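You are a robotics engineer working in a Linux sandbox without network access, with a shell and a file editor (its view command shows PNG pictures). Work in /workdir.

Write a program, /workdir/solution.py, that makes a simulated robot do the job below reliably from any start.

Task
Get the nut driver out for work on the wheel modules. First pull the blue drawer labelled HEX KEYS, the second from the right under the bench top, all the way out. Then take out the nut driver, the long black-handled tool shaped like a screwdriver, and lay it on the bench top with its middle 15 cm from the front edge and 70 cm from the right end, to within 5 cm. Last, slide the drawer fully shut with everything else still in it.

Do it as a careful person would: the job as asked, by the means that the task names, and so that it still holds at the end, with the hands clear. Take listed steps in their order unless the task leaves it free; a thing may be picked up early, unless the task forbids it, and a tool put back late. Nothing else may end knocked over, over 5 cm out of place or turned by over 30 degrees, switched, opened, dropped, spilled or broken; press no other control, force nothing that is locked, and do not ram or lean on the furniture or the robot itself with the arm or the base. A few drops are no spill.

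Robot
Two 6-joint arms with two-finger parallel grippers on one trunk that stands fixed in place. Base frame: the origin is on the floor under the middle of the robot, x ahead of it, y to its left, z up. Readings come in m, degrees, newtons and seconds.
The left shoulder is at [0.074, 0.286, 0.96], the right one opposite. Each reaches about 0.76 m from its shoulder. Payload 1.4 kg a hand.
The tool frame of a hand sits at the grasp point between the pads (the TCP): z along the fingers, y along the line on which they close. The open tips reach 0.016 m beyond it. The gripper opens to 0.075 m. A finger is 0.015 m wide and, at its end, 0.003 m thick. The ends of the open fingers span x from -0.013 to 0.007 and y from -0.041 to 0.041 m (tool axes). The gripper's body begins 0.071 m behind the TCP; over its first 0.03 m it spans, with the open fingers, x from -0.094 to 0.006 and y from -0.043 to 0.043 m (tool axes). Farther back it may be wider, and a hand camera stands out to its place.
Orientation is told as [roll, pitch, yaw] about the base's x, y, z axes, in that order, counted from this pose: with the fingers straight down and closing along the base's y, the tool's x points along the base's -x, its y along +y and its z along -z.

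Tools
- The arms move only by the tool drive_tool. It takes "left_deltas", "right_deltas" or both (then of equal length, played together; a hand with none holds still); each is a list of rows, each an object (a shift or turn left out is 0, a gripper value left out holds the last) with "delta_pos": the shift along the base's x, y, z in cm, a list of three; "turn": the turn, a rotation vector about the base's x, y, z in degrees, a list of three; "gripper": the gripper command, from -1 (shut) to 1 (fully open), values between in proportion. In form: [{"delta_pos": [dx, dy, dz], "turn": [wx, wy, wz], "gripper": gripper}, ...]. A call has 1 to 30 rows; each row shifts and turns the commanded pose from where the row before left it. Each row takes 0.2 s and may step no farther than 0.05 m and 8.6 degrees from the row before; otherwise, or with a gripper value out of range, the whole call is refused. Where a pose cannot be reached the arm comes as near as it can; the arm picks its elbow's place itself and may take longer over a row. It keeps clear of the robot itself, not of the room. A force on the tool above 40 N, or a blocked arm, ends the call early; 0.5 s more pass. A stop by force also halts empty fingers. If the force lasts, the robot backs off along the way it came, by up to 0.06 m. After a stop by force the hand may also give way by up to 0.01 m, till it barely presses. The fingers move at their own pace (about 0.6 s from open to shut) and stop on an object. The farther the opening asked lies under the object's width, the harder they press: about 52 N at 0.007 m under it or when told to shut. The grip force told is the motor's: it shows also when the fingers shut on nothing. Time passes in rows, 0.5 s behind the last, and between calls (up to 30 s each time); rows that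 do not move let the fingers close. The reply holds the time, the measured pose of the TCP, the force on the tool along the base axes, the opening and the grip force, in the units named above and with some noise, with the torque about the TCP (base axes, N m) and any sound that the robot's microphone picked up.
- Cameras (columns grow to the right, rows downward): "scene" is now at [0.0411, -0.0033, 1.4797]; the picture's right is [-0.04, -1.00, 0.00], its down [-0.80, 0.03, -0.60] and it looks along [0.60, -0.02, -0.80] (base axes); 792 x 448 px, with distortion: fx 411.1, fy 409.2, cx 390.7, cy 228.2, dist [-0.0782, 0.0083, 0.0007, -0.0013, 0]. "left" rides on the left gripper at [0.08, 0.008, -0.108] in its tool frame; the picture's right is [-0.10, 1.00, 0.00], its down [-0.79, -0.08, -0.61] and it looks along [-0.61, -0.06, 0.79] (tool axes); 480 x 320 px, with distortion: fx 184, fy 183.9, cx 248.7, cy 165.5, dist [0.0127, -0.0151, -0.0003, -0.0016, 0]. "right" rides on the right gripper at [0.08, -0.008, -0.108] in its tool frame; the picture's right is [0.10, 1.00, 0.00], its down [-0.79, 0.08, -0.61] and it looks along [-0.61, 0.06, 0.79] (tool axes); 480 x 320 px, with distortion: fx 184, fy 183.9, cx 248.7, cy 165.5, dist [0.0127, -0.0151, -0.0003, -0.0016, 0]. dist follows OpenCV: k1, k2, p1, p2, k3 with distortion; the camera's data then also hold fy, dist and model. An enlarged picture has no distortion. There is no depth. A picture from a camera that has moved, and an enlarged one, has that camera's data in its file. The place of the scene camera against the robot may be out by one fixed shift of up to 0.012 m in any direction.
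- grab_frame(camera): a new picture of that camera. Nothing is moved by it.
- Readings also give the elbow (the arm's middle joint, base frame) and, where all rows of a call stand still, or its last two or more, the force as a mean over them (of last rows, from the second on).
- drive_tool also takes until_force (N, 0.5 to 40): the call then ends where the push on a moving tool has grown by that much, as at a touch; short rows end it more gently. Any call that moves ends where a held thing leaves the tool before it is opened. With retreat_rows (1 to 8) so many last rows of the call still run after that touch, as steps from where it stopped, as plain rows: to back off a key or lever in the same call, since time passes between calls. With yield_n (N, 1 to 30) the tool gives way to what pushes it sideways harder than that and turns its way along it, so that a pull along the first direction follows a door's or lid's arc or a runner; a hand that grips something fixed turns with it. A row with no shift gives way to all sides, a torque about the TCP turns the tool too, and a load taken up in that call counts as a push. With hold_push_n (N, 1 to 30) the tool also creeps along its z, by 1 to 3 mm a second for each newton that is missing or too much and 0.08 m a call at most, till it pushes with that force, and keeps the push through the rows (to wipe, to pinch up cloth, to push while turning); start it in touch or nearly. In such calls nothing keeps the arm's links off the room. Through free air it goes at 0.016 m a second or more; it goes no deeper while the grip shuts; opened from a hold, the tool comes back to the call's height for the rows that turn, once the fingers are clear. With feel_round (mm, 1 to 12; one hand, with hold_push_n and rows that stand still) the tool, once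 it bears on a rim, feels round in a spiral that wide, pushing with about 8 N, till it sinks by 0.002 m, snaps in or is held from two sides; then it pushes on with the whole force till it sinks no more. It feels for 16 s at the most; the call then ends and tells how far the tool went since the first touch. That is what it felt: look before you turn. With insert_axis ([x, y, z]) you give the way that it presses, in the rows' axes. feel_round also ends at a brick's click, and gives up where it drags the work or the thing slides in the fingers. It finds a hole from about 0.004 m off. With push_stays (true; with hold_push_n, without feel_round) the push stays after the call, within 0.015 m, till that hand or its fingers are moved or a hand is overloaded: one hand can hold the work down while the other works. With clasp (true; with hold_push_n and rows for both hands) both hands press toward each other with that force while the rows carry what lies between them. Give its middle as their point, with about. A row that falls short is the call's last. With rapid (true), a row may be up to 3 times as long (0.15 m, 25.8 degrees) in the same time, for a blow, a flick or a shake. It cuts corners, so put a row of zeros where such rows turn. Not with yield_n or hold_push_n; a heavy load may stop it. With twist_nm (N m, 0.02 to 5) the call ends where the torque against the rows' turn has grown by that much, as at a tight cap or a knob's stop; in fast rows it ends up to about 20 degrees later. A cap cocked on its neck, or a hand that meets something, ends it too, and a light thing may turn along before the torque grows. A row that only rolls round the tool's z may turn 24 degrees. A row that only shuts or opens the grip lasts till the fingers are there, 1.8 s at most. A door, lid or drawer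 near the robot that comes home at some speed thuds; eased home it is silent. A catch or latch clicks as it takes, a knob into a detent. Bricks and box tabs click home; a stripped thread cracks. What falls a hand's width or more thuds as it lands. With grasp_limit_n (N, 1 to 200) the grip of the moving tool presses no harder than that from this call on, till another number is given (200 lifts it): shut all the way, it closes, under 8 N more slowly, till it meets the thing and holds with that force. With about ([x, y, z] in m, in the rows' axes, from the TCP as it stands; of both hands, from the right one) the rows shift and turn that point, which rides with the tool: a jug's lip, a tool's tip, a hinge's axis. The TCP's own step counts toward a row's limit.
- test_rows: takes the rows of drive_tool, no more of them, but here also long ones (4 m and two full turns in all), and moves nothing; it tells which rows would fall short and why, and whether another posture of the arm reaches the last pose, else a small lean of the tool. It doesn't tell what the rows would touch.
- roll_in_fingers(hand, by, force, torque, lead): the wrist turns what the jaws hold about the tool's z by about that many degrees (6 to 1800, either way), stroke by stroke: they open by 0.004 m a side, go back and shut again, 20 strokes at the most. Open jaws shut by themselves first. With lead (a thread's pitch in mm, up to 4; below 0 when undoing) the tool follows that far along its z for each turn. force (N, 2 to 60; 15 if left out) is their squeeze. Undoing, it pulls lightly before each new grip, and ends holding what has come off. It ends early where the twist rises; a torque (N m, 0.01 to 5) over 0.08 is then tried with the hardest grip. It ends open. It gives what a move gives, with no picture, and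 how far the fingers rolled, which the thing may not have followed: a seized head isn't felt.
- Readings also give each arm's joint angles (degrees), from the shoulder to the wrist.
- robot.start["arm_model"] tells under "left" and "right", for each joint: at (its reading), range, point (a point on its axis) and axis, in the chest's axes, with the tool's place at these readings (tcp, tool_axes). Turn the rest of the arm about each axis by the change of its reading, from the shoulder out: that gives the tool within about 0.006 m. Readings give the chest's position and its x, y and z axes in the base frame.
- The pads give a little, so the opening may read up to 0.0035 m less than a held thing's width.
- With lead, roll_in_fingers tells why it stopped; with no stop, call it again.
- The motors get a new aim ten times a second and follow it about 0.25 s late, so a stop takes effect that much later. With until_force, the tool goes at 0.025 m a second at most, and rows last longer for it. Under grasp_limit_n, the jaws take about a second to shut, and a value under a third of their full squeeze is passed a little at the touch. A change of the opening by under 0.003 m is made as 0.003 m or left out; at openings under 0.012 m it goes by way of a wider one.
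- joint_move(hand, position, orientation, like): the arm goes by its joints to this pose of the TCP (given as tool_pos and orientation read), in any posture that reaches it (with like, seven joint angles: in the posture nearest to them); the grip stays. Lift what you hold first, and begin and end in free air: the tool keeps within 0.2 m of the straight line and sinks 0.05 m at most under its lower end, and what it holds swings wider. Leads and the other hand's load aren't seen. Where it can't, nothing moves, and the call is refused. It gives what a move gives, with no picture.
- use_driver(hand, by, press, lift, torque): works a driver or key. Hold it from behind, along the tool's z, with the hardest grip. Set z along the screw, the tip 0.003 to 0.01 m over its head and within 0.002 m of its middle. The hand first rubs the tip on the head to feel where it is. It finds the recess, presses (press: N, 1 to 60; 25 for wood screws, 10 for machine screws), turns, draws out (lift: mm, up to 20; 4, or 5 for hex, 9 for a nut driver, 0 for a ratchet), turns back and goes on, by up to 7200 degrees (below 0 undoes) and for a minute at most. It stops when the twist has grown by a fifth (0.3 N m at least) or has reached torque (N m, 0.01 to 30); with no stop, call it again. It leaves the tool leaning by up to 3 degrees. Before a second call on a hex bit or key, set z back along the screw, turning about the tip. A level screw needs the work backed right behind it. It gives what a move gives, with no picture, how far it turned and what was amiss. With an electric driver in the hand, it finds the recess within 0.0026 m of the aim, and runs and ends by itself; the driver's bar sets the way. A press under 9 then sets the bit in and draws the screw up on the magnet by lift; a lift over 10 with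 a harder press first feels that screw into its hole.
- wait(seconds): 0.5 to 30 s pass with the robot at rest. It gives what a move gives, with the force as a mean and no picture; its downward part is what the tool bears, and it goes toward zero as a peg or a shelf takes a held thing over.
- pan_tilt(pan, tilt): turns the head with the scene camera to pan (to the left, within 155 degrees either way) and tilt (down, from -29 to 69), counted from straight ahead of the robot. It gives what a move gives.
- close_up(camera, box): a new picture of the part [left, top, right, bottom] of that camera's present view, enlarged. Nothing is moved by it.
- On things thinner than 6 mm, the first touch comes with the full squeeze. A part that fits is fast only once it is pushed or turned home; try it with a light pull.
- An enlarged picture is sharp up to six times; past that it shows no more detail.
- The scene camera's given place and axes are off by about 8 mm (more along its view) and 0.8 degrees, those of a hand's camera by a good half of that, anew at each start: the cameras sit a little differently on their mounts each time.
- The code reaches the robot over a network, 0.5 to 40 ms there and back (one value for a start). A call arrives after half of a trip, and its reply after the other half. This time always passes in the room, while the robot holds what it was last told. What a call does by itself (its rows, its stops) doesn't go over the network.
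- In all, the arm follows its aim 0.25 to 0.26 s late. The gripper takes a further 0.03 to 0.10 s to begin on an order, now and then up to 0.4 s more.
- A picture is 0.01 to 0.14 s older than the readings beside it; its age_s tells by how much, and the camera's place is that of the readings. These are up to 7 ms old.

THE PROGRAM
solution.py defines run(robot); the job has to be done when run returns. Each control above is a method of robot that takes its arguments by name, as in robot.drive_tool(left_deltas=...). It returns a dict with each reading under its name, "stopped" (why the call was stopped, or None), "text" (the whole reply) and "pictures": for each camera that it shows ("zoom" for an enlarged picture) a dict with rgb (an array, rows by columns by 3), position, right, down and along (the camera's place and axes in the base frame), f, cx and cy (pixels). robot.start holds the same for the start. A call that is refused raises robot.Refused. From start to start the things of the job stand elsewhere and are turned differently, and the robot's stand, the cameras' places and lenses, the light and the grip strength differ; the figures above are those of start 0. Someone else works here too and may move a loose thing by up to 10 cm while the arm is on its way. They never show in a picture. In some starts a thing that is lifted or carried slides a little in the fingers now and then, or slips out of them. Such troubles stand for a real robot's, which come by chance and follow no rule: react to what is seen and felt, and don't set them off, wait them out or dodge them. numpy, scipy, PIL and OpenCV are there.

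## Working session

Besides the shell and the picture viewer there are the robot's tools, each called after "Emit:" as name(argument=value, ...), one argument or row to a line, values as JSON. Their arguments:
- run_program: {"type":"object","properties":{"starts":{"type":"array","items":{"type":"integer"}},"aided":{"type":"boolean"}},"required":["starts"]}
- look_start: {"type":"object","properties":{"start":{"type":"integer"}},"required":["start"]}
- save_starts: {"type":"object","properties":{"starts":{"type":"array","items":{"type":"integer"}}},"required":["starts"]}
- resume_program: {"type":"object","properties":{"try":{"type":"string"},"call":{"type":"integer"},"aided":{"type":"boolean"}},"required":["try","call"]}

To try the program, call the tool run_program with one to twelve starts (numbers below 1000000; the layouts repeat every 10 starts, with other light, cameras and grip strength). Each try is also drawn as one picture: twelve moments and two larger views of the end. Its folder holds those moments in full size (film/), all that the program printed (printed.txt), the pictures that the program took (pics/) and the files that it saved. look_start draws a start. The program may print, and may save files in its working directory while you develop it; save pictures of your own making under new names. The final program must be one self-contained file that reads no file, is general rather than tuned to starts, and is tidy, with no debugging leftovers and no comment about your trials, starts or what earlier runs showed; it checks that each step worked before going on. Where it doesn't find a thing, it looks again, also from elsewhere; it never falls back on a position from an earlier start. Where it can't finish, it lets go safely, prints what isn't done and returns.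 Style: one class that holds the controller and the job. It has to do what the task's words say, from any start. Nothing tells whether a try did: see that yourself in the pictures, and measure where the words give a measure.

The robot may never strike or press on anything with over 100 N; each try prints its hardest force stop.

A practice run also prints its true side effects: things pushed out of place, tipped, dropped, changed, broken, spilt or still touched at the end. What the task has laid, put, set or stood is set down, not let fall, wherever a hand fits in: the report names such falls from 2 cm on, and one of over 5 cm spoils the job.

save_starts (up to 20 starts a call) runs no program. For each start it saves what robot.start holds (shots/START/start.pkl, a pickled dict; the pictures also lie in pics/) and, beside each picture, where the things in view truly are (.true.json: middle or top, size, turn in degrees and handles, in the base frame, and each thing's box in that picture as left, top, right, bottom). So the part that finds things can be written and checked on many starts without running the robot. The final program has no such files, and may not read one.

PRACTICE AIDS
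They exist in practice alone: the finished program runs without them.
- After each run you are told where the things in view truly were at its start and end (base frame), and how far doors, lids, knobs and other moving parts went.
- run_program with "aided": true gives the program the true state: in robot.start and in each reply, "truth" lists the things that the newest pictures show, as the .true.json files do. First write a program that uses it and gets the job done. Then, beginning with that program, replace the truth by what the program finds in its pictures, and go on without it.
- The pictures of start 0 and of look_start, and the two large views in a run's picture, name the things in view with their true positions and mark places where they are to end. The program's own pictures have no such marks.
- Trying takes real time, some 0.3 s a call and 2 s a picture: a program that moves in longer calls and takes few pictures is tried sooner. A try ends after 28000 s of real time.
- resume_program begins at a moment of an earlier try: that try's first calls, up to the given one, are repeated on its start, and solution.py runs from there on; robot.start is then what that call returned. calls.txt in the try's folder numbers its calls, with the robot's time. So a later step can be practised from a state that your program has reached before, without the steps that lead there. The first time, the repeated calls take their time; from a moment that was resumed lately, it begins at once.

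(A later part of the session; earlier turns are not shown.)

```bash
cd /workdir; cat dev/job.py
```

```text
"""Open the HEX KEYS drawer, lay its nut driver on the bench top and shut the drawer.

The left hand works the drawer and the right hand carries the nut driver.
Bench coordinates: x runs inward from the front edge, y leftward from the right end,
z upward from the floor. Lengths are in metres, angles in degrees.
"""
import itertools

import cv2
import numpy as np
from scipy.spatial.transform import Rotation

UP = np.array([0.0, 0.0, 1.0])
FINGERS_DOWN = np.diag([-1.0, 1.0, -1.0])


class NutDriverJob:
    """Controller, sight and job. A step that cannot be done raises RuntimeError."""

    # The bench and its drawers.
    TOP_Z, TOP_UNDER_Z = 0.86, 0.82
    BAR_X, BAR_Y, BAR_Z, BAR_LENGTH = -0.014, 0.895, 0.724, 0.14
    DRAWER_WIDTH, DRAWER_STROKE = 0.5, 0.4
    DRAWER_FACE, DRAWER_FLOOR_Z, DRAWER_RIM_Z = 0.034, 0.689, 0.78

    # The nut driver, measured from the middle of its handle toward its socket.
    HANDLE_RADIUS, BUTT, MIDDLE, TIP = 0.015, -0.055, 0.06, 0.174
    GRIP_AT = 0.01
    GOAL = (0.15, 0.70)

    # The hands. HAND holds spheres (x, y, z, radius in the tool frame) that cover one.
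    PARK = {"left": (0.22, 0.45, 1.02), "right": (0.25, -0.48, 1.02)}
    HAND = np.array([
        [-0.020, -0.038, -0.030, 0.018], [-0.020, 0.038, -0.030, 0.018],
        [-0.040, -0.045, -0.060, 0.018], [-0.040, 0.045, -0.060, 0.018],
        [-0.078, -0.030, -0.087, 0.020], [-0.078, 0.030, -0.087, 0.020],
        [-0.010, -0.030, -0.087, 0.020], [-0.010, 0.030, -0.087, 0.020],
        [-0.044, 0.000, -0.125, 0.040], [-0.044, 0.000, -0.185, 0.055],
        [0.080, 0.000, -0.108, 0.022]])
    FINGER = np.array([[0.011, -0.003, 0.02], [0.011, 0.008, 0.02], [-0.02, -0.003, 0.02],
                       [0.011, 0.04, -0.071], [-0.04, -0.003, -0.055]])
    PALM = np.array([-0.02, 0.0, -0.047])
    ELBOW, ELBOW_RANGE = 3, (35.0, 166.0)  # a straighter arm sways
    SAG = 0.012  # the fingers hang about this much lower than they read
    FINGERTIP = 0.016
    BAR_IN_GRIP, BAR_ASIDE = 0.008, 0.03
    SHUT_PITCH, OPEN_PITCH = 20.0, 68.0
    HOVERS = (0.1, 0.045)
    CARRY_Z = 0.955

    def __init__(self, robot):
        self.robot = robot
        self.state = robot.start
        self.aim = {hand: self.pose(hand) for hand in self.PARK}
        self.corner = np.zeros(3)
        self.axes = np.eye(3)
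        self.shut_bar = None
        self.bar = None
        self.bar_grip = None
        self.last_hold = None
        self.eye_error = np.zeros(3)
        self.arm_offset = np.zeros(3)  # from where the head sees a thing to where the right arm finds it

    # ------------------------------------------------------------------ geometry

    @staticmethod
    def turn(axis, degrees):
        return Rotation.from_rotvec(np.radians(degrees) * np.asarray(axis, float)).as_matrix()

    @staticmethod
    def unit(vector):
        return vector / np.linalg.norm(vector)

    def to_base(self, points):
        return self.corner + np.asarray(points, float) @ self.axes.T

    def to_bench(self, points):
        return (np.asarray(points, float) - self.corner) @ self.axes

    def forward(self, hand, joints):
        """Tool positions, tool axes, joint places and joint axes for rows of joint angles."""
        model = self.robot.start["arm_model"][hand]
        count = len(joints)
        turned = np.tile(np.array(self.robot.start["chest axes"]).T, (count, 1, 1))
        shift = np.tile(np.array(self.robot.start["chest position"]), (count, 1))
        places, axes = [], []
        for angles, point, axis in zip((joints - model["at"]).T, np.array(model["point"]),
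                                       np.array(model["axis"])):
            places.append(turned @ point + shift)
            axes.append(turned @ axis)
            turned = turned @ self.turn(axis, angles[:, None])
            shift = places[-1] - turned @ point
        return (turned @ np.array(model["tcp"]) + shift, turned @ np.array(model["tool_axes"]).T,
                np.stack(places, 1), np.stack(axes, 1))

    def solve(self, hand, poses):
        """Joint angles for poses, and the degrees each has to spare (negative: out of reach)."""
        model = self.robot.start["arm_model"][hand]
        positions, frames = (np.array(part) for part in zip(*poses))
        low, high = np.array(model["range"]).T
        movable = high > low
        joints = np.tile(np.clip([0.0, 30.0, 0.0, 90.0, 30.0, 90.0, 0.0], low, high), (len(poses), 1))
        for _ in range(40):
            tool, frame, places, axes = self.forward(hand, joints)
            twist = Rotation.from_matrix(frames @ frame.transpose(0, 2, 1)).as_rotvec()
            error = np.hstack([positions - tool, 0.2 * twist])
            jacobian = np.concatenate([np.cross(axes, tool[:, None] - places), 0.2 * axes], 2)
            normal = jacobian @ jacobian.transpose(0, 2, 1) + 2e-4 * np.eye(len(low))
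            step = np.degrees(np.linalg.solve(normal, jacobian @ error[..., None])[..., 0])
            step /= np.maximum(1.0, np.abs(step).max(1, keepdims=True) / 15.0)
            joints = np.clip(joints + step, low, high)
        low[self.ELBOW], high[self.ELBOW] = self.ELBOW_RANGE
        spare = np.minimum(joints - low, high - joints)[:, movable].min(1)
        missed = 1000 * np.linalg.norm(error, axis=1)
        return joints, np.where(missed < 2.0, spare, np.minimum(spare, 0.0) - missed)

    def clearance(self, poses):
        """How far a hand at each pose stays from the bench top and the open drawer's walls."""
        positions, frames = (np.array(part) for part in zip(*poses))
        points = self.to_bench(positions[:, None] + self.HAND[:, :3] @ frames.transpose(0, 2, 1))
        x, y, _ = self.to_bench(self.bar)
        front, right, left = x + self.DRAWER_FACE, y - self.DRAWER_WIDTH / 2, y + self.DRAWER_WIDTH / 2
        rim = self.DRAWER_RIM_Z
        boxes = np.array([[(0.0, 0.0, rim), (1.0, 3.0, self.TOP_Z)],
                          [(front, right, 0.0), (front + 0.03, left, rim)],
                          [(front, right, 0.0), (1.0, right + 0.025, rim)],
                          [(front, left - 0.025, 0.0), (1.0, left, rim)]])
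        points = points[:, :, None]
        gaps = np.linalg.norm(points - np.clip(points, boxes[:, 0], boxes[:, 1]), axis=3)
        return (gaps.min(2) - self.HAND[:, 3]).min(1)

    # ------------------------------------------------------------------ motion

    def pose(self, hand):
        frame = Rotation.from_euler("xyz", self.state[hand + "_orientation"], degrees=True).as_matrix()
        return np.array(self.state[hand + "_tool_pos"]), frame @ FINGERS_DOWN

    def gap(self, hand):
        return self.state[hand + "_finger_gap"]

    def squeezing(self, hand):
        return self.state[hand + "_finger_force"] > 10.0

    def drive(self, hand, poses):
        """Command one pose a row. False if the robot cut the motion short."""
        for first in range(0, len(poses), 30):
            rows = []
            for position, frame in poses[first:first + 30]:
                last_position, last_frame = self.aim[hand]
                twist = Rotation.from_matrix(frame @ last_frame.T).as_rotvec(degrees=True)
                rows.append({"delta_pos": (100 * (position - last_position)).tolist(), "turn": twist.tolist()})
                self.aim[hand] = (position, frame)
            self.state = self.robot.drive_tool(**{hand + "_deltas": rows})
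            if self.state["stopped"] or "out of reach" in self.state["text"]:
                self.aim[hand] = self.pose(hand)
            if self.state["stopped"]:
                return False
        return True

    def follow(self, hand, path, speed):
        """Go along path(share of the way, 0 to 1), easing in and out; speed is the peak in m/s."""
        shares = np.linspace(0.0, 1.0, 41)
        positions, frames = (np.array(part) for part in zip(*map(path, shares)))
        turns = Rotation.from_matrix(frames[1:] @ frames[:-1].transpose(0, 2, 1)).magnitude()
        rows = np.maximum(np.linalg.norm(np.diff(positions, axis=0), axis=1) / (0.2 * speed),
                          np.degrees(turns) / 7.5)
        rows = np.concatenate([[0.0], np.cumsum(rows + 1e-6)])
        count = int(np.ceil(rows[-1] * np.pi / 2))
        eased = rows[-1] * (1 - np.cos(np.pi * np.arange(1, count + 1) / count)) / 2
        return self.drive(hand, [path(share) for share in np.interp(eased, rows, shares)])

    def blend(self, start, end, share):
        twist = Rotation.from_matrix(end[1] @ start[1].T).as_rotvec(degrees=True)
        return start[0] + share * (end[0] - start[0]), self.turn(twist, share) @ start[1]

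    def move(self, hand, pose, speed=0.15):
        """Go to the pose in a straight line."""
        start = self.aim[hand]
        return self.follow(hand, lambda share: self.blend(start, pose, share), speed)

    def shift(self, hand, by, speed=0.1):
        position, frame = self.aim[hand]
        return self.move(hand, (position + by, frame), speed)

    def swing(self, hand, pose, speed=0.22):
        """Go to the pose along a straight line in joint space."""
        start_position, start_frame = self.aim[hand]
        first = np.array(self.state[hand + "_joint angles"])
        last = self.solve(hand, [pose])[0][0]
        positions, frames = self.forward(hand, first[None])[:2]
        offset = (start_position - positions[0], start_frame @ frames[0].T)

        def path(share):
            position, frame = self.forward(hand, (first + share * (last - first))[None])[:2]
            rest = self.blend(offset, (np.zeros(3), np.eye(3)), share)
            return position[0] + rest[0], rest[1] @ frame[0]

        return self.follow(hand, path, speed)

    def steer(self, hand, pose, speed=0.08):
        """Go so that the hand comes to read this pose, allowing for how it trails its command."""
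        return self.move(hand, (pose[0] + self.aim[hand][0] - self.pose(hand)[0], pose[1]), speed)

    def relax(self, hand):
        """Bring the command back to where the hand is, so that it no longer presses."""
        return self.move(hand, self.pose(hand), 0.05)

    def feel(self, hand, way, limit, step=0.003, least_bend=0.0, least_push=-np.inf):
        """Step along a direction until the hand stops following. True if it met something.

        Joint friction swamps the force reading, so the travel of the steps decides. The steps end
        at the elbow's least bend, and go on against whatever resists with less than the least push.
        """
        travels, pushes = [], []
        while len(travels) * step < limit and self.state[hand + "_joint angles"][self.ELBOW] > least_bend:
            before = self.pose(hand)[0]
            position, frame = self.aim[hand]
            if not self.drive(hand, [(position + share * step * way, frame) for share in (0.5, 1.0)]):
                return "force" in self.state["stopped"]
            travels.append((self.pose(hand)[0] - before) @ way / step)
            pushes.append(-way @ self.state[hand + "_contact_force"])
            if len(travels) > 2 and pushes[-1] > least_push:
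                growth = pushes[-1] - np.median(pushes[:-1])
                if sum(travels[-2:]) < 0.7 or growth > (6.0 if travels[-1] < 0.5 else 16.0):
                    return True
        return False

    def fingers(self, hand, gap):
        """Set the opening; 0 shuts with the full squeeze."""
        self.state = self.robot.drive_tool(**{hand + "_deltas": [{"gripper": gap / 0.0375 - 1}]})

    def shoulder(self, hand):
        return self.forward(hand, np.array([self.state[hand + "_joint angles"]]))[2][0, 0]

    def within_reach(self, hand, position, frame):
        """The pose, with the fingers leant away from the shoulder as far as it takes to reach it."""
        hinge = self.unit(np.cross(position - self.shoulder(hand), UP))
        poses = [(position, self.turn(hinge, lean) @ frame) for lean in range(0, 50, 4)]
        return poses[int(np.argmax(np.minimum(self.solve(hand, poses)[1], 15.0)))]

    def rise(self, hand):
        """Lift the hand above the level of the bench top."""
        position, frame = self.aim[hand]
        if position[2] > self.CARRY_Z:
            return True
        return self.move(hand, self.within_reach(hand, np.append(position[:2], self.CARRY_Z), frame))

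    def park(self, hand):
        home = self.within_reach(hand, np.array(self.PARK[hand]), FINGERS_DOWN)
        for _ in range(3):
            self.rise(hand)
            self.swing(hand, home)
            if np.linalg.norm(self.pose(hand)[0] - home[0]) < 0.03:
                return
        raise RuntimeError(f"the {hand} arm could not be moved clear")

    # ------------------------------------------------------------------ cameras

    @staticmethod
    def project(picture, points):
        """Pixels of base-frame points; those outside the lens's field land outside the picture."""
        view = (points - picture["position"]) @ np.array([picture[k] for k in ("right", "down", "along")]).T
        depth = np.maximum(view[..., 2], 1e-3)
        x, y = view[..., 0] / depth, view[..., 1] / depth
        k1, k2, p1, p2 = picture.get("dist", np.zeros(4))[:4]
        r2 = x * x + y * y
        radial = 1 + k1 * r2 + k2 * r2 * r2
        column = picture["cx"] + picture["f"] * (x * radial + 2 * p1 * x * y + p2 * (r2 + 2 * x * x))
        row = picture["cy"] + picture.get("fy", picture["f"]) * (
            y * radial + p1 * (r2 + 2 * y * y) + 2 * p2 * x * y)
        return np.where((r2 < 3.3)[..., None], np.stack([column, row], -1), -100.0)

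    def sample(self, picture, points, blur=0.8):
        """Log colours that the picture shows at a grid of points, and which of them it shows."""
        pixels = self.project(picture, points).astype(np.float32)
        image = cv2.GaussianBlur(picture["rgb"].astype(np.float32), (0, 0), blur)
        height, width = image.shape[:2]
        seen = ((pixels >= 0) & (pixels <= (width - 1, height - 1))).all(-1)
        colours = cv2.remap(image, pixels, None, cv2.INTER_LINEAR, borderMode=cv2.BORDER_REPLICATE)
        return np.log(colours + 4.0), seen

    @staticmethod
    def grid(origin, first, firsts, second, seconds):
        return origin + firsts[:, None, None] * first + seconds[None, :, None] * second

    def wood_and_blue(self, picture, points):
        """Where the grid shows wood, where blue paint, and where it is in the picture at all."""
        whole = np.log(picture["rgb"][::4, ::4] + 4.0)
        tints = whole[..., 0] - whole[..., 2]
        grey = np.median(tints[(tints > -0.15) & (tints < 0.42)])
        colours, seen = self.sample(picture, points)
        tint = colours[..., 0] - colours[..., 2] - grey
        return seen & (tint > 0.27), seen & (tint < -0.3), seen

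    def snap(self, camera):
        return self.robot.grab_frame(camera=camera)["pictures"][camera]

    def snap_past_fingers(self, hand):
        """A picture from the hand's camera, with the dark gripper painted white."""
< truncated lines 301-635 >
...l and angle."""
        body = points[cv2.morphologyEx(np.uint8(black), cv2.MORPH_OPEN, np.ones((5, 5), np.uint8)) > 0]
        middle, axis = points[row, column], self.axes @ (np.cos(angle), np.sin(angle), 0.0)
        for _ in range(3):
            along, across = (body - middle) @ axis, (body - middle) @ np.cross(UP, axis)
            own = body[(np.abs(along) < 0.064) & (np.abs(across) < 0.02)]
            if len(own) < 100:
                break
            middle = own.mean(0)
            axis = np.linalg.svd(own - middle, full_matrices=False)[2][0]
            middle = middle + axis * np.percentile((own - middle) @ axis, (2, 98)).mean()
        return middle, axis

    def strip(self, points, mask, middle, axis, alongs, acrosses):
        """The mask's values at these distances from the middle along the axis (rows) and across it."""
        spots = self.grid(middle, axis, np.asarray(alongs), np.cross(UP, axis), np.asarray(acrosses))
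        cells = np.float32((spots - points[0, 0]) @ self.axes[:, 1::-1] / 0.002)
        return cv2.remap(np.uint8(mask), cells, None, cv2.INTER_NEAREST)

    def shaft_evidence(self, points, other, middle, axis):
        """How much of a thin shaft shows beyond the handle in this direction (up to 1)."""
        best = 0.0
        for swerve in range(-6, 7, 2):
            marks = self.strip(points, other, middle, self.turn(UP, swerve) @ axis,
                               np.arange(0.07, self.TIP - 0.01, 0.002), (-0.016, -0.003, 0.0, 0.003, 0.016))
            best = max(best, marks[:, 1:4].max(1).mean() - marks[:, ::4].min(1).mean())
        return best

    def look_from_hand(self, point):
        """A picture of the point from the right hand's camera, held well above it."""
        ahead = (point - self.shoulder("right")) * (1, 1, 0)
        frame = self.turn(UP, np.degrees(np.arctan2(ahead[1], ahead[0]))) @ FINGERS_DOWN
        position = np.append((point - 0.15 * self.unit(ahead))[:2], 1.02)
        self.fingers("right", 0.075)
        self.swing("right", self.within_reach("right", position, frame))
        picture = self.snap_past_fingers("right")
        self.park("right")
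        return picture

    def drivers_in(self, area, from_hand):
        """(score up to 2, handle's middle, axis toward the socket) of all that looks like the driver there."""
        centre, half_x, half_y = area
        picture = (self.look_from_hand(centre) if from_hand
                   else self.close_look(centre, np.hypot(half_x, half_y) + 0.03))
        points, black, other = self.survey_surface(picture, centre, half_x + 0.15, half_y + 0.15)
        finds = []
        for score, row, column, angle in self.handle_candidates(black):
            middle, axis = self.fit_handle(points, black, row, column, angle)
            width = 0.06 * self.strip(points, black, middle, axis, (-0.01, 0.0, 0.01),
                                      np.linspace(-0.029, 0.029, 30)).mean()
            outside = (np.abs((middle - centre) @ self.axes[:, :2]) > (half_x, half_y)).any()
            if outside or width > 0.047 or (not from_hand and self.hidden_by_arm(picture["position"], middle)):
                continue
            shaft, side = max((self.shaft_evidence(points, other, middle, side * axis), side) for side in (1, -1))
            if shaft > 0.4:
                finds.append((score + shaft, middle, side * axis))
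        return finds

    def find_driver(self, *areas):
        """The handle's middle, the axis toward the socket and whether the head saw it; None if not found.

        The head looks first, and the hand's camera as long as there is doubt.
        """
        best_score, best = 0.0, None
        for from_hand, area in itertools.product((False, True), areas):
            for score, middle, axis in self.drivers_in(area, from_hand):
                if score > best_score:
                    best_score, best = score, (middle, axis, not from_hand)
            if best_score > 1.5:
                break
        return best

    def goal(self):
        return self.to_base((*self.GOAL, self.TOP_Z + self.HANDLE_RADIUS))

    def bench_area(self):
        return self.goal(), 0.2, 0.3

    def drawer_area(self):
        x, y, _ = self.to_bench(self.bar)
        front = x + self.DRAWER_FACE + 0.01
        centre = self.to_base(((front + 0.1) / 2, y, self.DRAWER_FLOOR_Z + self.HANDLE_RADIUS))
        return centre, (0.1 - front) / 2, self.DRAWER_WIDTH / 2 - 0.01

    def handle_below(self, hand, middle, axis, tolerance):
        """The handle as the hand's camera sees it near the expected place, or None."""
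        points, black, _ = self.survey_surface(self.snap_past_fingers(hand), middle, 0.13, 0.13)
        for _, row, column, angle in self.handle_candidates(black):
            found, way = self.fit_handle(points, black, row, column, angle)
            if np.linalg.norm(found - middle) < tolerance and abs(way @ axis) > 0.93:
                return found, way * np.sign(way @ axis)
        return None

    # ------------------------------------------------------------------ carrying the nut driver

    def driver_pose(self, point, axis, side, pitch, roll):
        """The hand's pose on this point of the handle: rolled about its axis and pitched along it."""
        lying = np.column_stack([axis, np.cross(UP, axis), UP])
        frame = lying @ self.turn((1, 0, 0), roll) @ self.turn((0, 1, 0), pitch) @ np.diag([side, -side, -1.0])
        return point + self.SAG * UP - 0.006 * frame[:, 2], frame

    def choose_grip(self, hand, middle, axis):
        """The most upright grip that the arm reaches with the hand clear of the furniture."""
        grips = list(itertools.product((-1, 1), (0, -10, 10, -20, 20, -30, 30), range(-40, 41, 5)))
        poses = [self.driver_pose(middle + self.GRIP_AT * axis, axis, *grip) for grip in grips]
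        hovers = [(position - self.HOVERS[0] * frame[:, 2], frame) for position, frame in poses]
        aboves = [(position + 0.06 * UP, frame) for position, frame in hovers]
        spare = self.solve(hand, poses + hovers)[1].reshape(2, -1).min(0)
        room = self.clearance(poses + hovers + aboves).reshape(3, -1).min(0)
        merit = (np.minimum(spare, 22.0) + 1000 * np.minimum(room, 0.03) * (middle[2] < self.TOP_Z)
                 - [0.4 * abs(pitch) + 0.8 * abs(roll) for _, pitch, roll in grips])
        merit[(spare < 0.0) | (room < -0.003)] = -np.inf
        return grips[int(np.argmax(merit))] if np.isfinite(merit.max()) else None

    def choose_laying(self, hand, grip, old_axis, spot):
        """The driver's axis and the hand's roll for laying its middle on the spot, clear of other things."""
        side, pitch, grip_roll = grip
        points, _, other = self.survey_surface(self.close_look(spot, 0.25), spot, 0.2, 0.2)
        taken = points[cv2.morphologyEx(np.uint8(other), cv2.MORPH_OPEN, np.ones((3, 3), np.uint8)) > 0]
        layings, poses, costs = [], [], []
        for heading in range(0, 360, 15):
            axis = self.turn(UP, heading) @ self.axes[:, 0]
            middle = spot - self.MIDDLE * axis
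            beyond = np.clip((taken - middle) @ axis, self.BUTT, self.TIP)[:, None] * axis
            free = np.linalg.norm(taken - middle - beyond, axis=1).min(initial=0.05)
            turning = np.degrees(np.arccos(np.clip(axis @ old_axis, -1.0, 1.0)))
            for roll in range(-35, 36, 5):
                layings.append((axis, roll))
                poses.append(self.driver_pose(middle + self.GRIP_AT * axis, axis, side, pitch, roll))
                costs.append(0.5 * abs(roll) + 0.2 * abs(roll - grip_roll) + 0.04 * turning - 500 * free)
        hovers = [(position + 0.02 * UP - 0.05 * frame[:, 2], frame) for position, frame in poses]
        spare = self.solve(hand, poses + hovers)[1].reshape(2, -1).min(0)
        merit = np.where(spare > 0.0, np.minimum(spare, 22.0) - costs, -np.inf)
        return layings[int(np.argmax(merit))] if np.isfinite(merit.max()) else None

    def holds_driver(self, hand):
        return 0.018 < self.gap(hand) < 0.04

    def sight_handle(self, hand, middle, axis, grip):
        """Come down over the handle and find it with the hand's camera; None if it is not there.

        The hand leans otherwise than it reads, which displaces a sighting in proportion to its
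        height. Two sightings are therefore extrapolated to the handle's own level.
        """
        sightings = []
        for height, tolerance in zip(self.HOVERS, (0.06, 0.025)):
            position, frame = self.driver_pose(middle + self.GRIP_AT * axis, axis, *grip)
            hover = position - height * frame[:, 2]
            if not sightings:
                above = np.append(hover[:2], max(hover[2] + 0.03, self.CARRY_Z))
                self.swing(hand, self.within_reach(hand, above, frame))
            if not self.move(hand, (hover, frame)):
                return None
            seen = self.handle_below(hand, middle + self.SAG * UP, axis, tolerance)
            if seen is None:
                return None
            middle, axis = seen[0] - self.SAG * UP, seen[1]
            sightings.append(middle)
        high, low = self.HOVERS
        return middle + (middle - sightings[0]) * low / (high - low), axis

    def pick(self, hand, middle, axis, grip):
        """Grip the handle. Its middle and its axis as the arm then reads them, or None."""
        self.fingers(hand, 0.075)
        seen = self.sight_handle(hand, middle, axis, grip)
        if seen is None:
            return None
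        middle, axis = seen
        position, frame = self.driver_pose(middle + self.GRIP_AT * axis, axis, *grip)
        self.fingers(hand, 0.054)
        self.steer(hand, (position - 0.022 * frame[:, 2], frame), 0.05)
        self.feel(hand, frame[:, 2], 0.05)
        self.fingers(hand, 0.0)
        return seen if self.holds_driver(hand) else None

    def carry(self, hand, middle, axis, pose):
        """Lift the held driver clear of the bench's edge and set it down. False if that failed."""
        self.shift(hand, 0.05 * UP, 0.06)
        ends = self.to_bench([middle + self.BUTT * axis, middle + self.TIP * axis])
        overhang = ends[:, 0].max() + 0.04
        if middle[2] < self.TOP_UNDER_Z and overhang > 0 and self.holds_driver(hand):
            self.shift(hand, -overhang * self.axes[:, 0])
        low, frame = pose[0] + 0.02 * UP, pose[1]
        for step in (lambda: self.rise(hand), lambda: self.swing(hand, (low - 0.05 * frame[:, 2], frame), 0.18),
                     lambda: self.move(hand, (low, frame), 0.06), lambda: self.feel(hand, -UP, 0.07)):
            if not (self.holds_driver(hand) and step()):
                return False
        self.relax(hand)
        return self.holds_driver(hand)

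    def let_go(self, hand):
        """Lower whatever is still held until it rests, then open and draw the hand away."""
        if self.squeezing(hand) and self.gap(hand) > 0.003:
            self.feel(hand, -UP, 0.3, 0.005)
            self.relax(hand)
        self.release(hand)

    def release(self, hand):
        self.fingers(hand, 0.07 if self.pose(hand)[0][2] > self.TOP_Z else 0.054)
        self.shift(hand, -0.045 * self.aim[hand][1][:, 2] + 0.012 * UP)
        self.park(hand)

    def fetch(self, middle, axis, seen_by_head):
        """One go at bringing the driver to its place. True if it was set down there."""
        hand = "right"
        grip = self.choose_grip(hand, middle, axis)
        laying = grip and self.choose_laying(hand, grip, axis, self.goal())
        if not laying:
            raise RuntimeError("the nut driver or its place is out of reach")
        gripped = self.pick(hand, middle, axis, grip)
        if gripped:
            if seen_by_head and np.linalg.norm(gripped[0] - middle) < 0.03:
                self.arm_offset = gripped[0] - middle
            position, frame = self.pose(hand)
            held_at = (position + 0.006 * frame[:, 2] - gripped[0]) @ gripped[1]
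            new_axis, roll = laying
            spot = self.goal() + self.arm_offset + (held_at - self.MIDDLE) * new_axis
            if self.carry(hand, *gripped, self.driver_pose(spot, new_axis, *grip[:2], roll)):
                self.release(hand)
                return True
        self.let_go(hand)
        return False

    def bring_to_place(self, driver, areas):
        """Fetch the driver until it has been set down and is seen to lie in its place."""
        layings = 0
        for _ in range(14):
            if driver is None:
                raise RuntimeError("the nut driver was not found")
            set_down = self.fetch(*driver)
            layings += set_down
            driver = self.find_driver(*areas)
            if set_down and self.in_place(driver, 0.03 if layings < 3 else 0.042):
                return
        raise RuntimeError("the nut driver could not be laid in its place")

    def in_place(self, driver, tolerance):
        return driver is not None and np.linalg.norm(driver[0] + self.MIDDLE * driver[1] - self.goal()) < tolerance

    def lay_out_driver(self):
        self.bring_to_place(self.find_driver(self.drawer_area()), (self.bench_area(), self.drawer_area()))

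    def check_driver(self):
        """Look once more at the driver, and lay it anew if it has been moved meanwhile."""
        driver = self.find_driver(self.bench_area())
        if not self.in_place(driver, 0.042):
            self.bring_to_place(driver, (self.bench_area(),))

    # ------------------------------------------------------------------ the job

    def get_ready(self):
        for hand in self.PARK:
            self.park(hand)
        self.find_bench()
        self.find_drawer()
        self.choose_bar_grip()

    def stand_down(self):
        """Set down or let go of whatever a hand still holds, and move that hand clear."""
        try:
            if self.squeezing("left"):
                self.leave_bar()
            if self.squeezing("right"):
                self.let_go("right")
        except (RuntimeError, self.robot.Refused) as trouble:
            print(f"The hands may not be clear: {trouble}.")

    def attempt(self, step, what):
        try:
            step()
            return True
        except (RuntimeError, self.robot.Refused) as trouble:
            self.stand_down()
            print(f"Not done: {what} ({trouble}).")
            return False

    def run(self):
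        whole = "opening the drawer, laying out the nut driver and shutting the drawer"
        if not (self.attempt(self.get_ready, whole) and self.attempt(self.open_drawer, whole)):
            return
        laid = self.attempt(self.lay_out_driver, "laying out the nut driver")
        shut = self.attempt(self.shut_drawer, "shutting the drawer")
        if laid and self.attempt(self.check_driver, "laying out the nut driver") and shut:
            print("Done: the nut driver lies in its place and the drawer is shut.")


def run(robot):
    NutDriverJob(robot).run()
```

```bash
cd /workdir; cat dev/t16.py dev/data.py dev/hook.py dev/ed.py dev/summ.py dev/off.py; ls; ls runs 2>/dev/null
```

```text
import sys; sys.path.insert(0,'/workdir/dev')
from data import *; from job import *
np.set_printoptions(precision=3,suppress=True,linewidth=200)
A=everything(); T=[]
for it in A:
    j,p=job_for(it); j.snap=lambda c:p; v=vecs(it['args']); rest=re.sub(r'\[.*?\]','',it['args']).split(','); t=it['truth']
    for h in j.PARK: j.state[h+'_joint angles']=j.solve(h,[j.within_reach(h,np.array(j.PARK[h]),FINGERS_DOWN)])[0][0]
    if it['kind']=='find_driver':
        j.close_look=lambda *a:p; j.look_from_hand=lambda *a:j.snap_past_fingers('right')
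        r=j.drivers_in((v[0],float(rest[1]),float(rest[2])),rest[-1]=='True')
        should=t is not None and abs(t[1][2]-v[0][2])<0.03
        good=[x for x in r if should and np.linalg.norm(x[1]-t[1])<0.035]
        if len(good)!=should or len(r)!=len(good): print(it['start'],it['n'],should,r)
        T+=[round(float(g[0]),2) for g in good]
    elif not it['args'].endswith('0.035'):
        if j.handle_below('right',v[0],v[1],float(rest[-1])) is None: print('HB',it['start'],it['n'])
print(sorted(T)[:10],len(T))
import sys,re,glob,os,json; sys.path.insert(0,'/workdir/dev')
import numpy as np
from PIL import Image
def load(f):
    p=json.load(open(f[:-4]+'.json')); p={k:(np.array(v) if isinstance(v,list) else v) for k,v in p.items()}
    p['rgb']=np.array(Image.open(f).convert('RGB')); return p
def vecs(l): return [np.array(list(map(float,v.replace(',',' ').split()))) for v in re.findall(r'\[([-\d.e, ]+)\]',l)]
def items(d):
    fs={k:sorted(f for f in glob.glob(d+'/pics/*_%s.png'%k) if not os.path.basename(f).startswith('000')) for k in('zoom','right')}
    cur=None; truth=None; out=[]; eye=corner=yaw=None; gap=0.075; pose=None; fresh=False; tr=None
    for l in open(d+'/log.txt'):
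        if l.startswith('eye'):
            v=vecs(l); eye,corner=v[0],v[1]; yaw=float(re.search(r'yaw (\S+)',l)[1])
        elif 'truth driver' in l: v=vecs(l); tr=(v[0],v[1])
        elif re.match(r' +#\d+ t\S+ r ',l): gap=float(re.search(r' g (\S+)',l)[1]); pose=vecs(l)[:2]
        elif re.match(r' +#\d+ close_up',l): cur=fs['zoom'].pop(0); truth=tr; tr=None
        elif re.match(r" +#\d+ grab_frame .*right",l): cur=fs['right'].pop(0); truth=tr; tr=None
        elif re.match(r" +#\d+ grab_frame",l): tr=None
        else:
            m=re.match(r'\.*(find_driver|handle_below)\((.*)\) -> (.*?)  \[#(\d+)',l)
            if m: out.append(dict(kind=m[1],args=m[2],res=None if m[3]=='None' else vecs(m[3]),file=cur,truth=truth,eye=eye,corner=corner,yaw=yaw,gap=gap,pose=pose,n=int(m[4]),start=int(d.split('start')[-1])))
    return out
def everything(runs=('010','013','014')):
    return [i for r in runs for d in sorted(glob.glob('/workdir/runs/%s_start*'%r)) for i in items(d)]
def job_for(it):
    import off
    j=off.mk(it['start']%10); a=np.radians(it['yaw']); d=np.array([np.cos(a),np.sin(a),0]); j.axes=np.column_stack([d,np.cross([0,0,1],d),[0,0,1]]); j.corner=it['corner']
    j.state=dict(j.state)
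    if it['pose']: j.state.update(right_tool_pos=it['pose'][0],right_orientation=it['pose'][1],right_finger_gap=it['gap'])
    p=load(it['file'])
    if 'zoom' in it['file']: p['position']=p['position']+it['eye']
    return j,p
if __name__=='__main__':
    A=everything(); print(len(A), sum(i['kind']=='find_driver' for i in A))


# ---- practice logging ----
import time as _t
np.set_printoptions(precision=3,suppress=True,linewidth=220)
_LOG=open('log.txt','w')
def _log(*a): print(*a,file=_LOG,flush=True)
def _f(v):
    if isinstance(v,np.ndarray): return str(np.round(v,3)) if v.shape!=(3,3) else 'z'+str(np.round(v[:,2],2))
    if isinstance(v,dict): return '{pic}'
    if callable(v): return 'fn'
    if isinstance(v,(tuple,list)): return '('+','.join(_f(x) for x in v)+')' if len(v)<8 else '(..)'
    if isinstance(v,float): return '%.3f'%v
    return str(v)
class _Rob:
    def __init__(s,r): s.r=r; s.start=r.start; s.Refused=r.Refused; s.n=0; s.truth={}
    def __getattr__(s,name):
        def f(**k):
            r=getattr(s.r,name)(**k); s.n+=1
            for t in r.get('truth',[]):
                s.truth[t['name']]=t
                if t['name']=='nut driver' and r['pictures']: _log('      truth driver',t['centre'],t.get('handles'),t['yaw'],t['tilt'])
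            if name=='drive_tool':
                h='left' if 'left_deltas' in k else 'right'
                _log('      #%d t%.1f %s n%d'%(s.n,r['time'],h[0],len(k[h+'_deltas'])),r[h+'_tool_pos'],r[h+'_orientation'],'F',r[h+'_contact_force'],'g',r[h+'_finger_gap'],'q',np.round(r[h+'_joint angles']).astype(int))
                std=('time:','left_','right_','chest ','head pan','left joints allow','right joints allow','stops so far')
                for ln in r['text'].split('\n'):
                    if not ln.startswith(std): _log('  !! #%d'%s.n,ln[:400], '| stopped' if r['stopped'] else '')
            elif r.get('pictures'): _log('      #%d %s'%(s.n,name),k)
            return r
        return f
_depth=[0]
def _wrap(name):
    g=getattr(NutDriverJob,name)
    def f(self,*a,**k):
        _depth[0]+=1; t=_t.process_time()
        try: r=g(self,*a,**k)
        finally: _depth[0]-=1
        _log('%s%s%s -> %s  [#%d %.1fs]'%('.'*_depth[0],name,_f(a),_f(r),self.robot.n,_t.process_time()-t))
        if name in ('find_bench','find_drawer'): _log('eye',self.eye_error,'corner',self.corner,'yaw',np.degrees(np.arctan2(self.axes[1,0],self.axes[0,0])),'goal',self.goal())
        if name=='choose_bar_grip': _log('grip',self.bar_grip)
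        if name=='see_drawer': _log('out',self.drawn_out(r))
        return r
    setattr(NutDriverJob,name,f)
for _n in 'find_bench find_drawer right_end find_bar bar_from_above choose_bar_grip grab_bar grab_bar_again sight_handle slide_drawer press_drawer see_drawer feel drivers_in find_driver handle_below choose_grip choose_laying pick carry fetch let_go open_drawer shut_drawer lay_out_driver park'.split():
    if hasattr(NutDriverJob,_n): _wrap(_n)
def run(robot):
    NutDriverJob(_Rob(robot)).run()
P='/workdir/dev/job.py'
s=open(P).read()
def rep(a,b,n=1):
    global s
    assert s.count(a)>=1,a
    assert n==0 or s.count(a)==n,(s.count(a),a)
    s=s.replace(a,b)
def cut(start,end,new):
    global s
    i=s.index(start); k=s.index(end,i) if end else len(s)
    s=s[:i]+new+s[k:]
def save(): open(P,'w').write(s)
import sys,re,glob
for d in sorted(glob.glob('/workdir/runs/%s_start*'%sys.argv[1]),key=lambda x:int(x.split('start')[-1])):
    L=open(d+'/log.txt').read().split('\n'); print('==',d.split('/')[-1])
    for l in L:
        if l.startswith('      #'): continue
        if l.startswith('  !!'): print(l[:150]); continue
        m=re.match(r'\.*(\w+)\(.*\) -> (.*?)  \[#(\d+)',l)
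        if m and ((m[2] in('False','None') and m[1] in 'find_bar bar_from_above grab_bar grab_bar_again slide_drawer press_drawer feel handle_below choose_grip choose_laying pick carry fetch sight_handle'.split()) or m[1] in ('choose_grip','choose_laying')): print('  ',m[1],m[2],'#'+m[3])
import pickle,numpy as np,sys
sys.path.insert(0,'/workdir/dev')
from job import *
np.set_printoptions(precision=3,suppress=True,linewidth=200)
class R: pass
def mk(n=0):
    r=R(); r.start=pickle.load(open(f'/workdir/shots/{n}/start.pkl','rb'))
    j=NutDriverJob(r)
    d=np.array([.70711,-.70711,0]); u=np.array([.70711,.70711,0])
    H={0:(0.673,-0.114),3:(0.673,-0.114),1:(0.602,-0.114),7:(0.602,-0.114),9:(0.602,-0.114),2:(0.602,-0.044),5:(0.602,-0.044)}.get(n%10,(0.638,-0.079))
    j.axes=np.column_stack([d,u,UP]); j.shut_bar=np.array([*H,0.724]); j.corner=np.array([*H,0])+0.014*d-0.895*u
    j.bar=j.shut_bar-0.4*d
    return j
dev
m1.png
m2.png
pics
runs
shots
solution.py
start0
002_start1
003_start0
004_start0
005_start0
005_start1
005_start2
006_start0
006_start2
007_start0
007_start2
008_start0
009_start0
010_start0
010_start1
010_start2
011_start1
012_start0
013_start3
013_start4
013_start5
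013_start6
013_start7
013_start8
013_start9
014_start10
014_start11
014_start13
014_start16
014_start18
014_start4
015_start10
```

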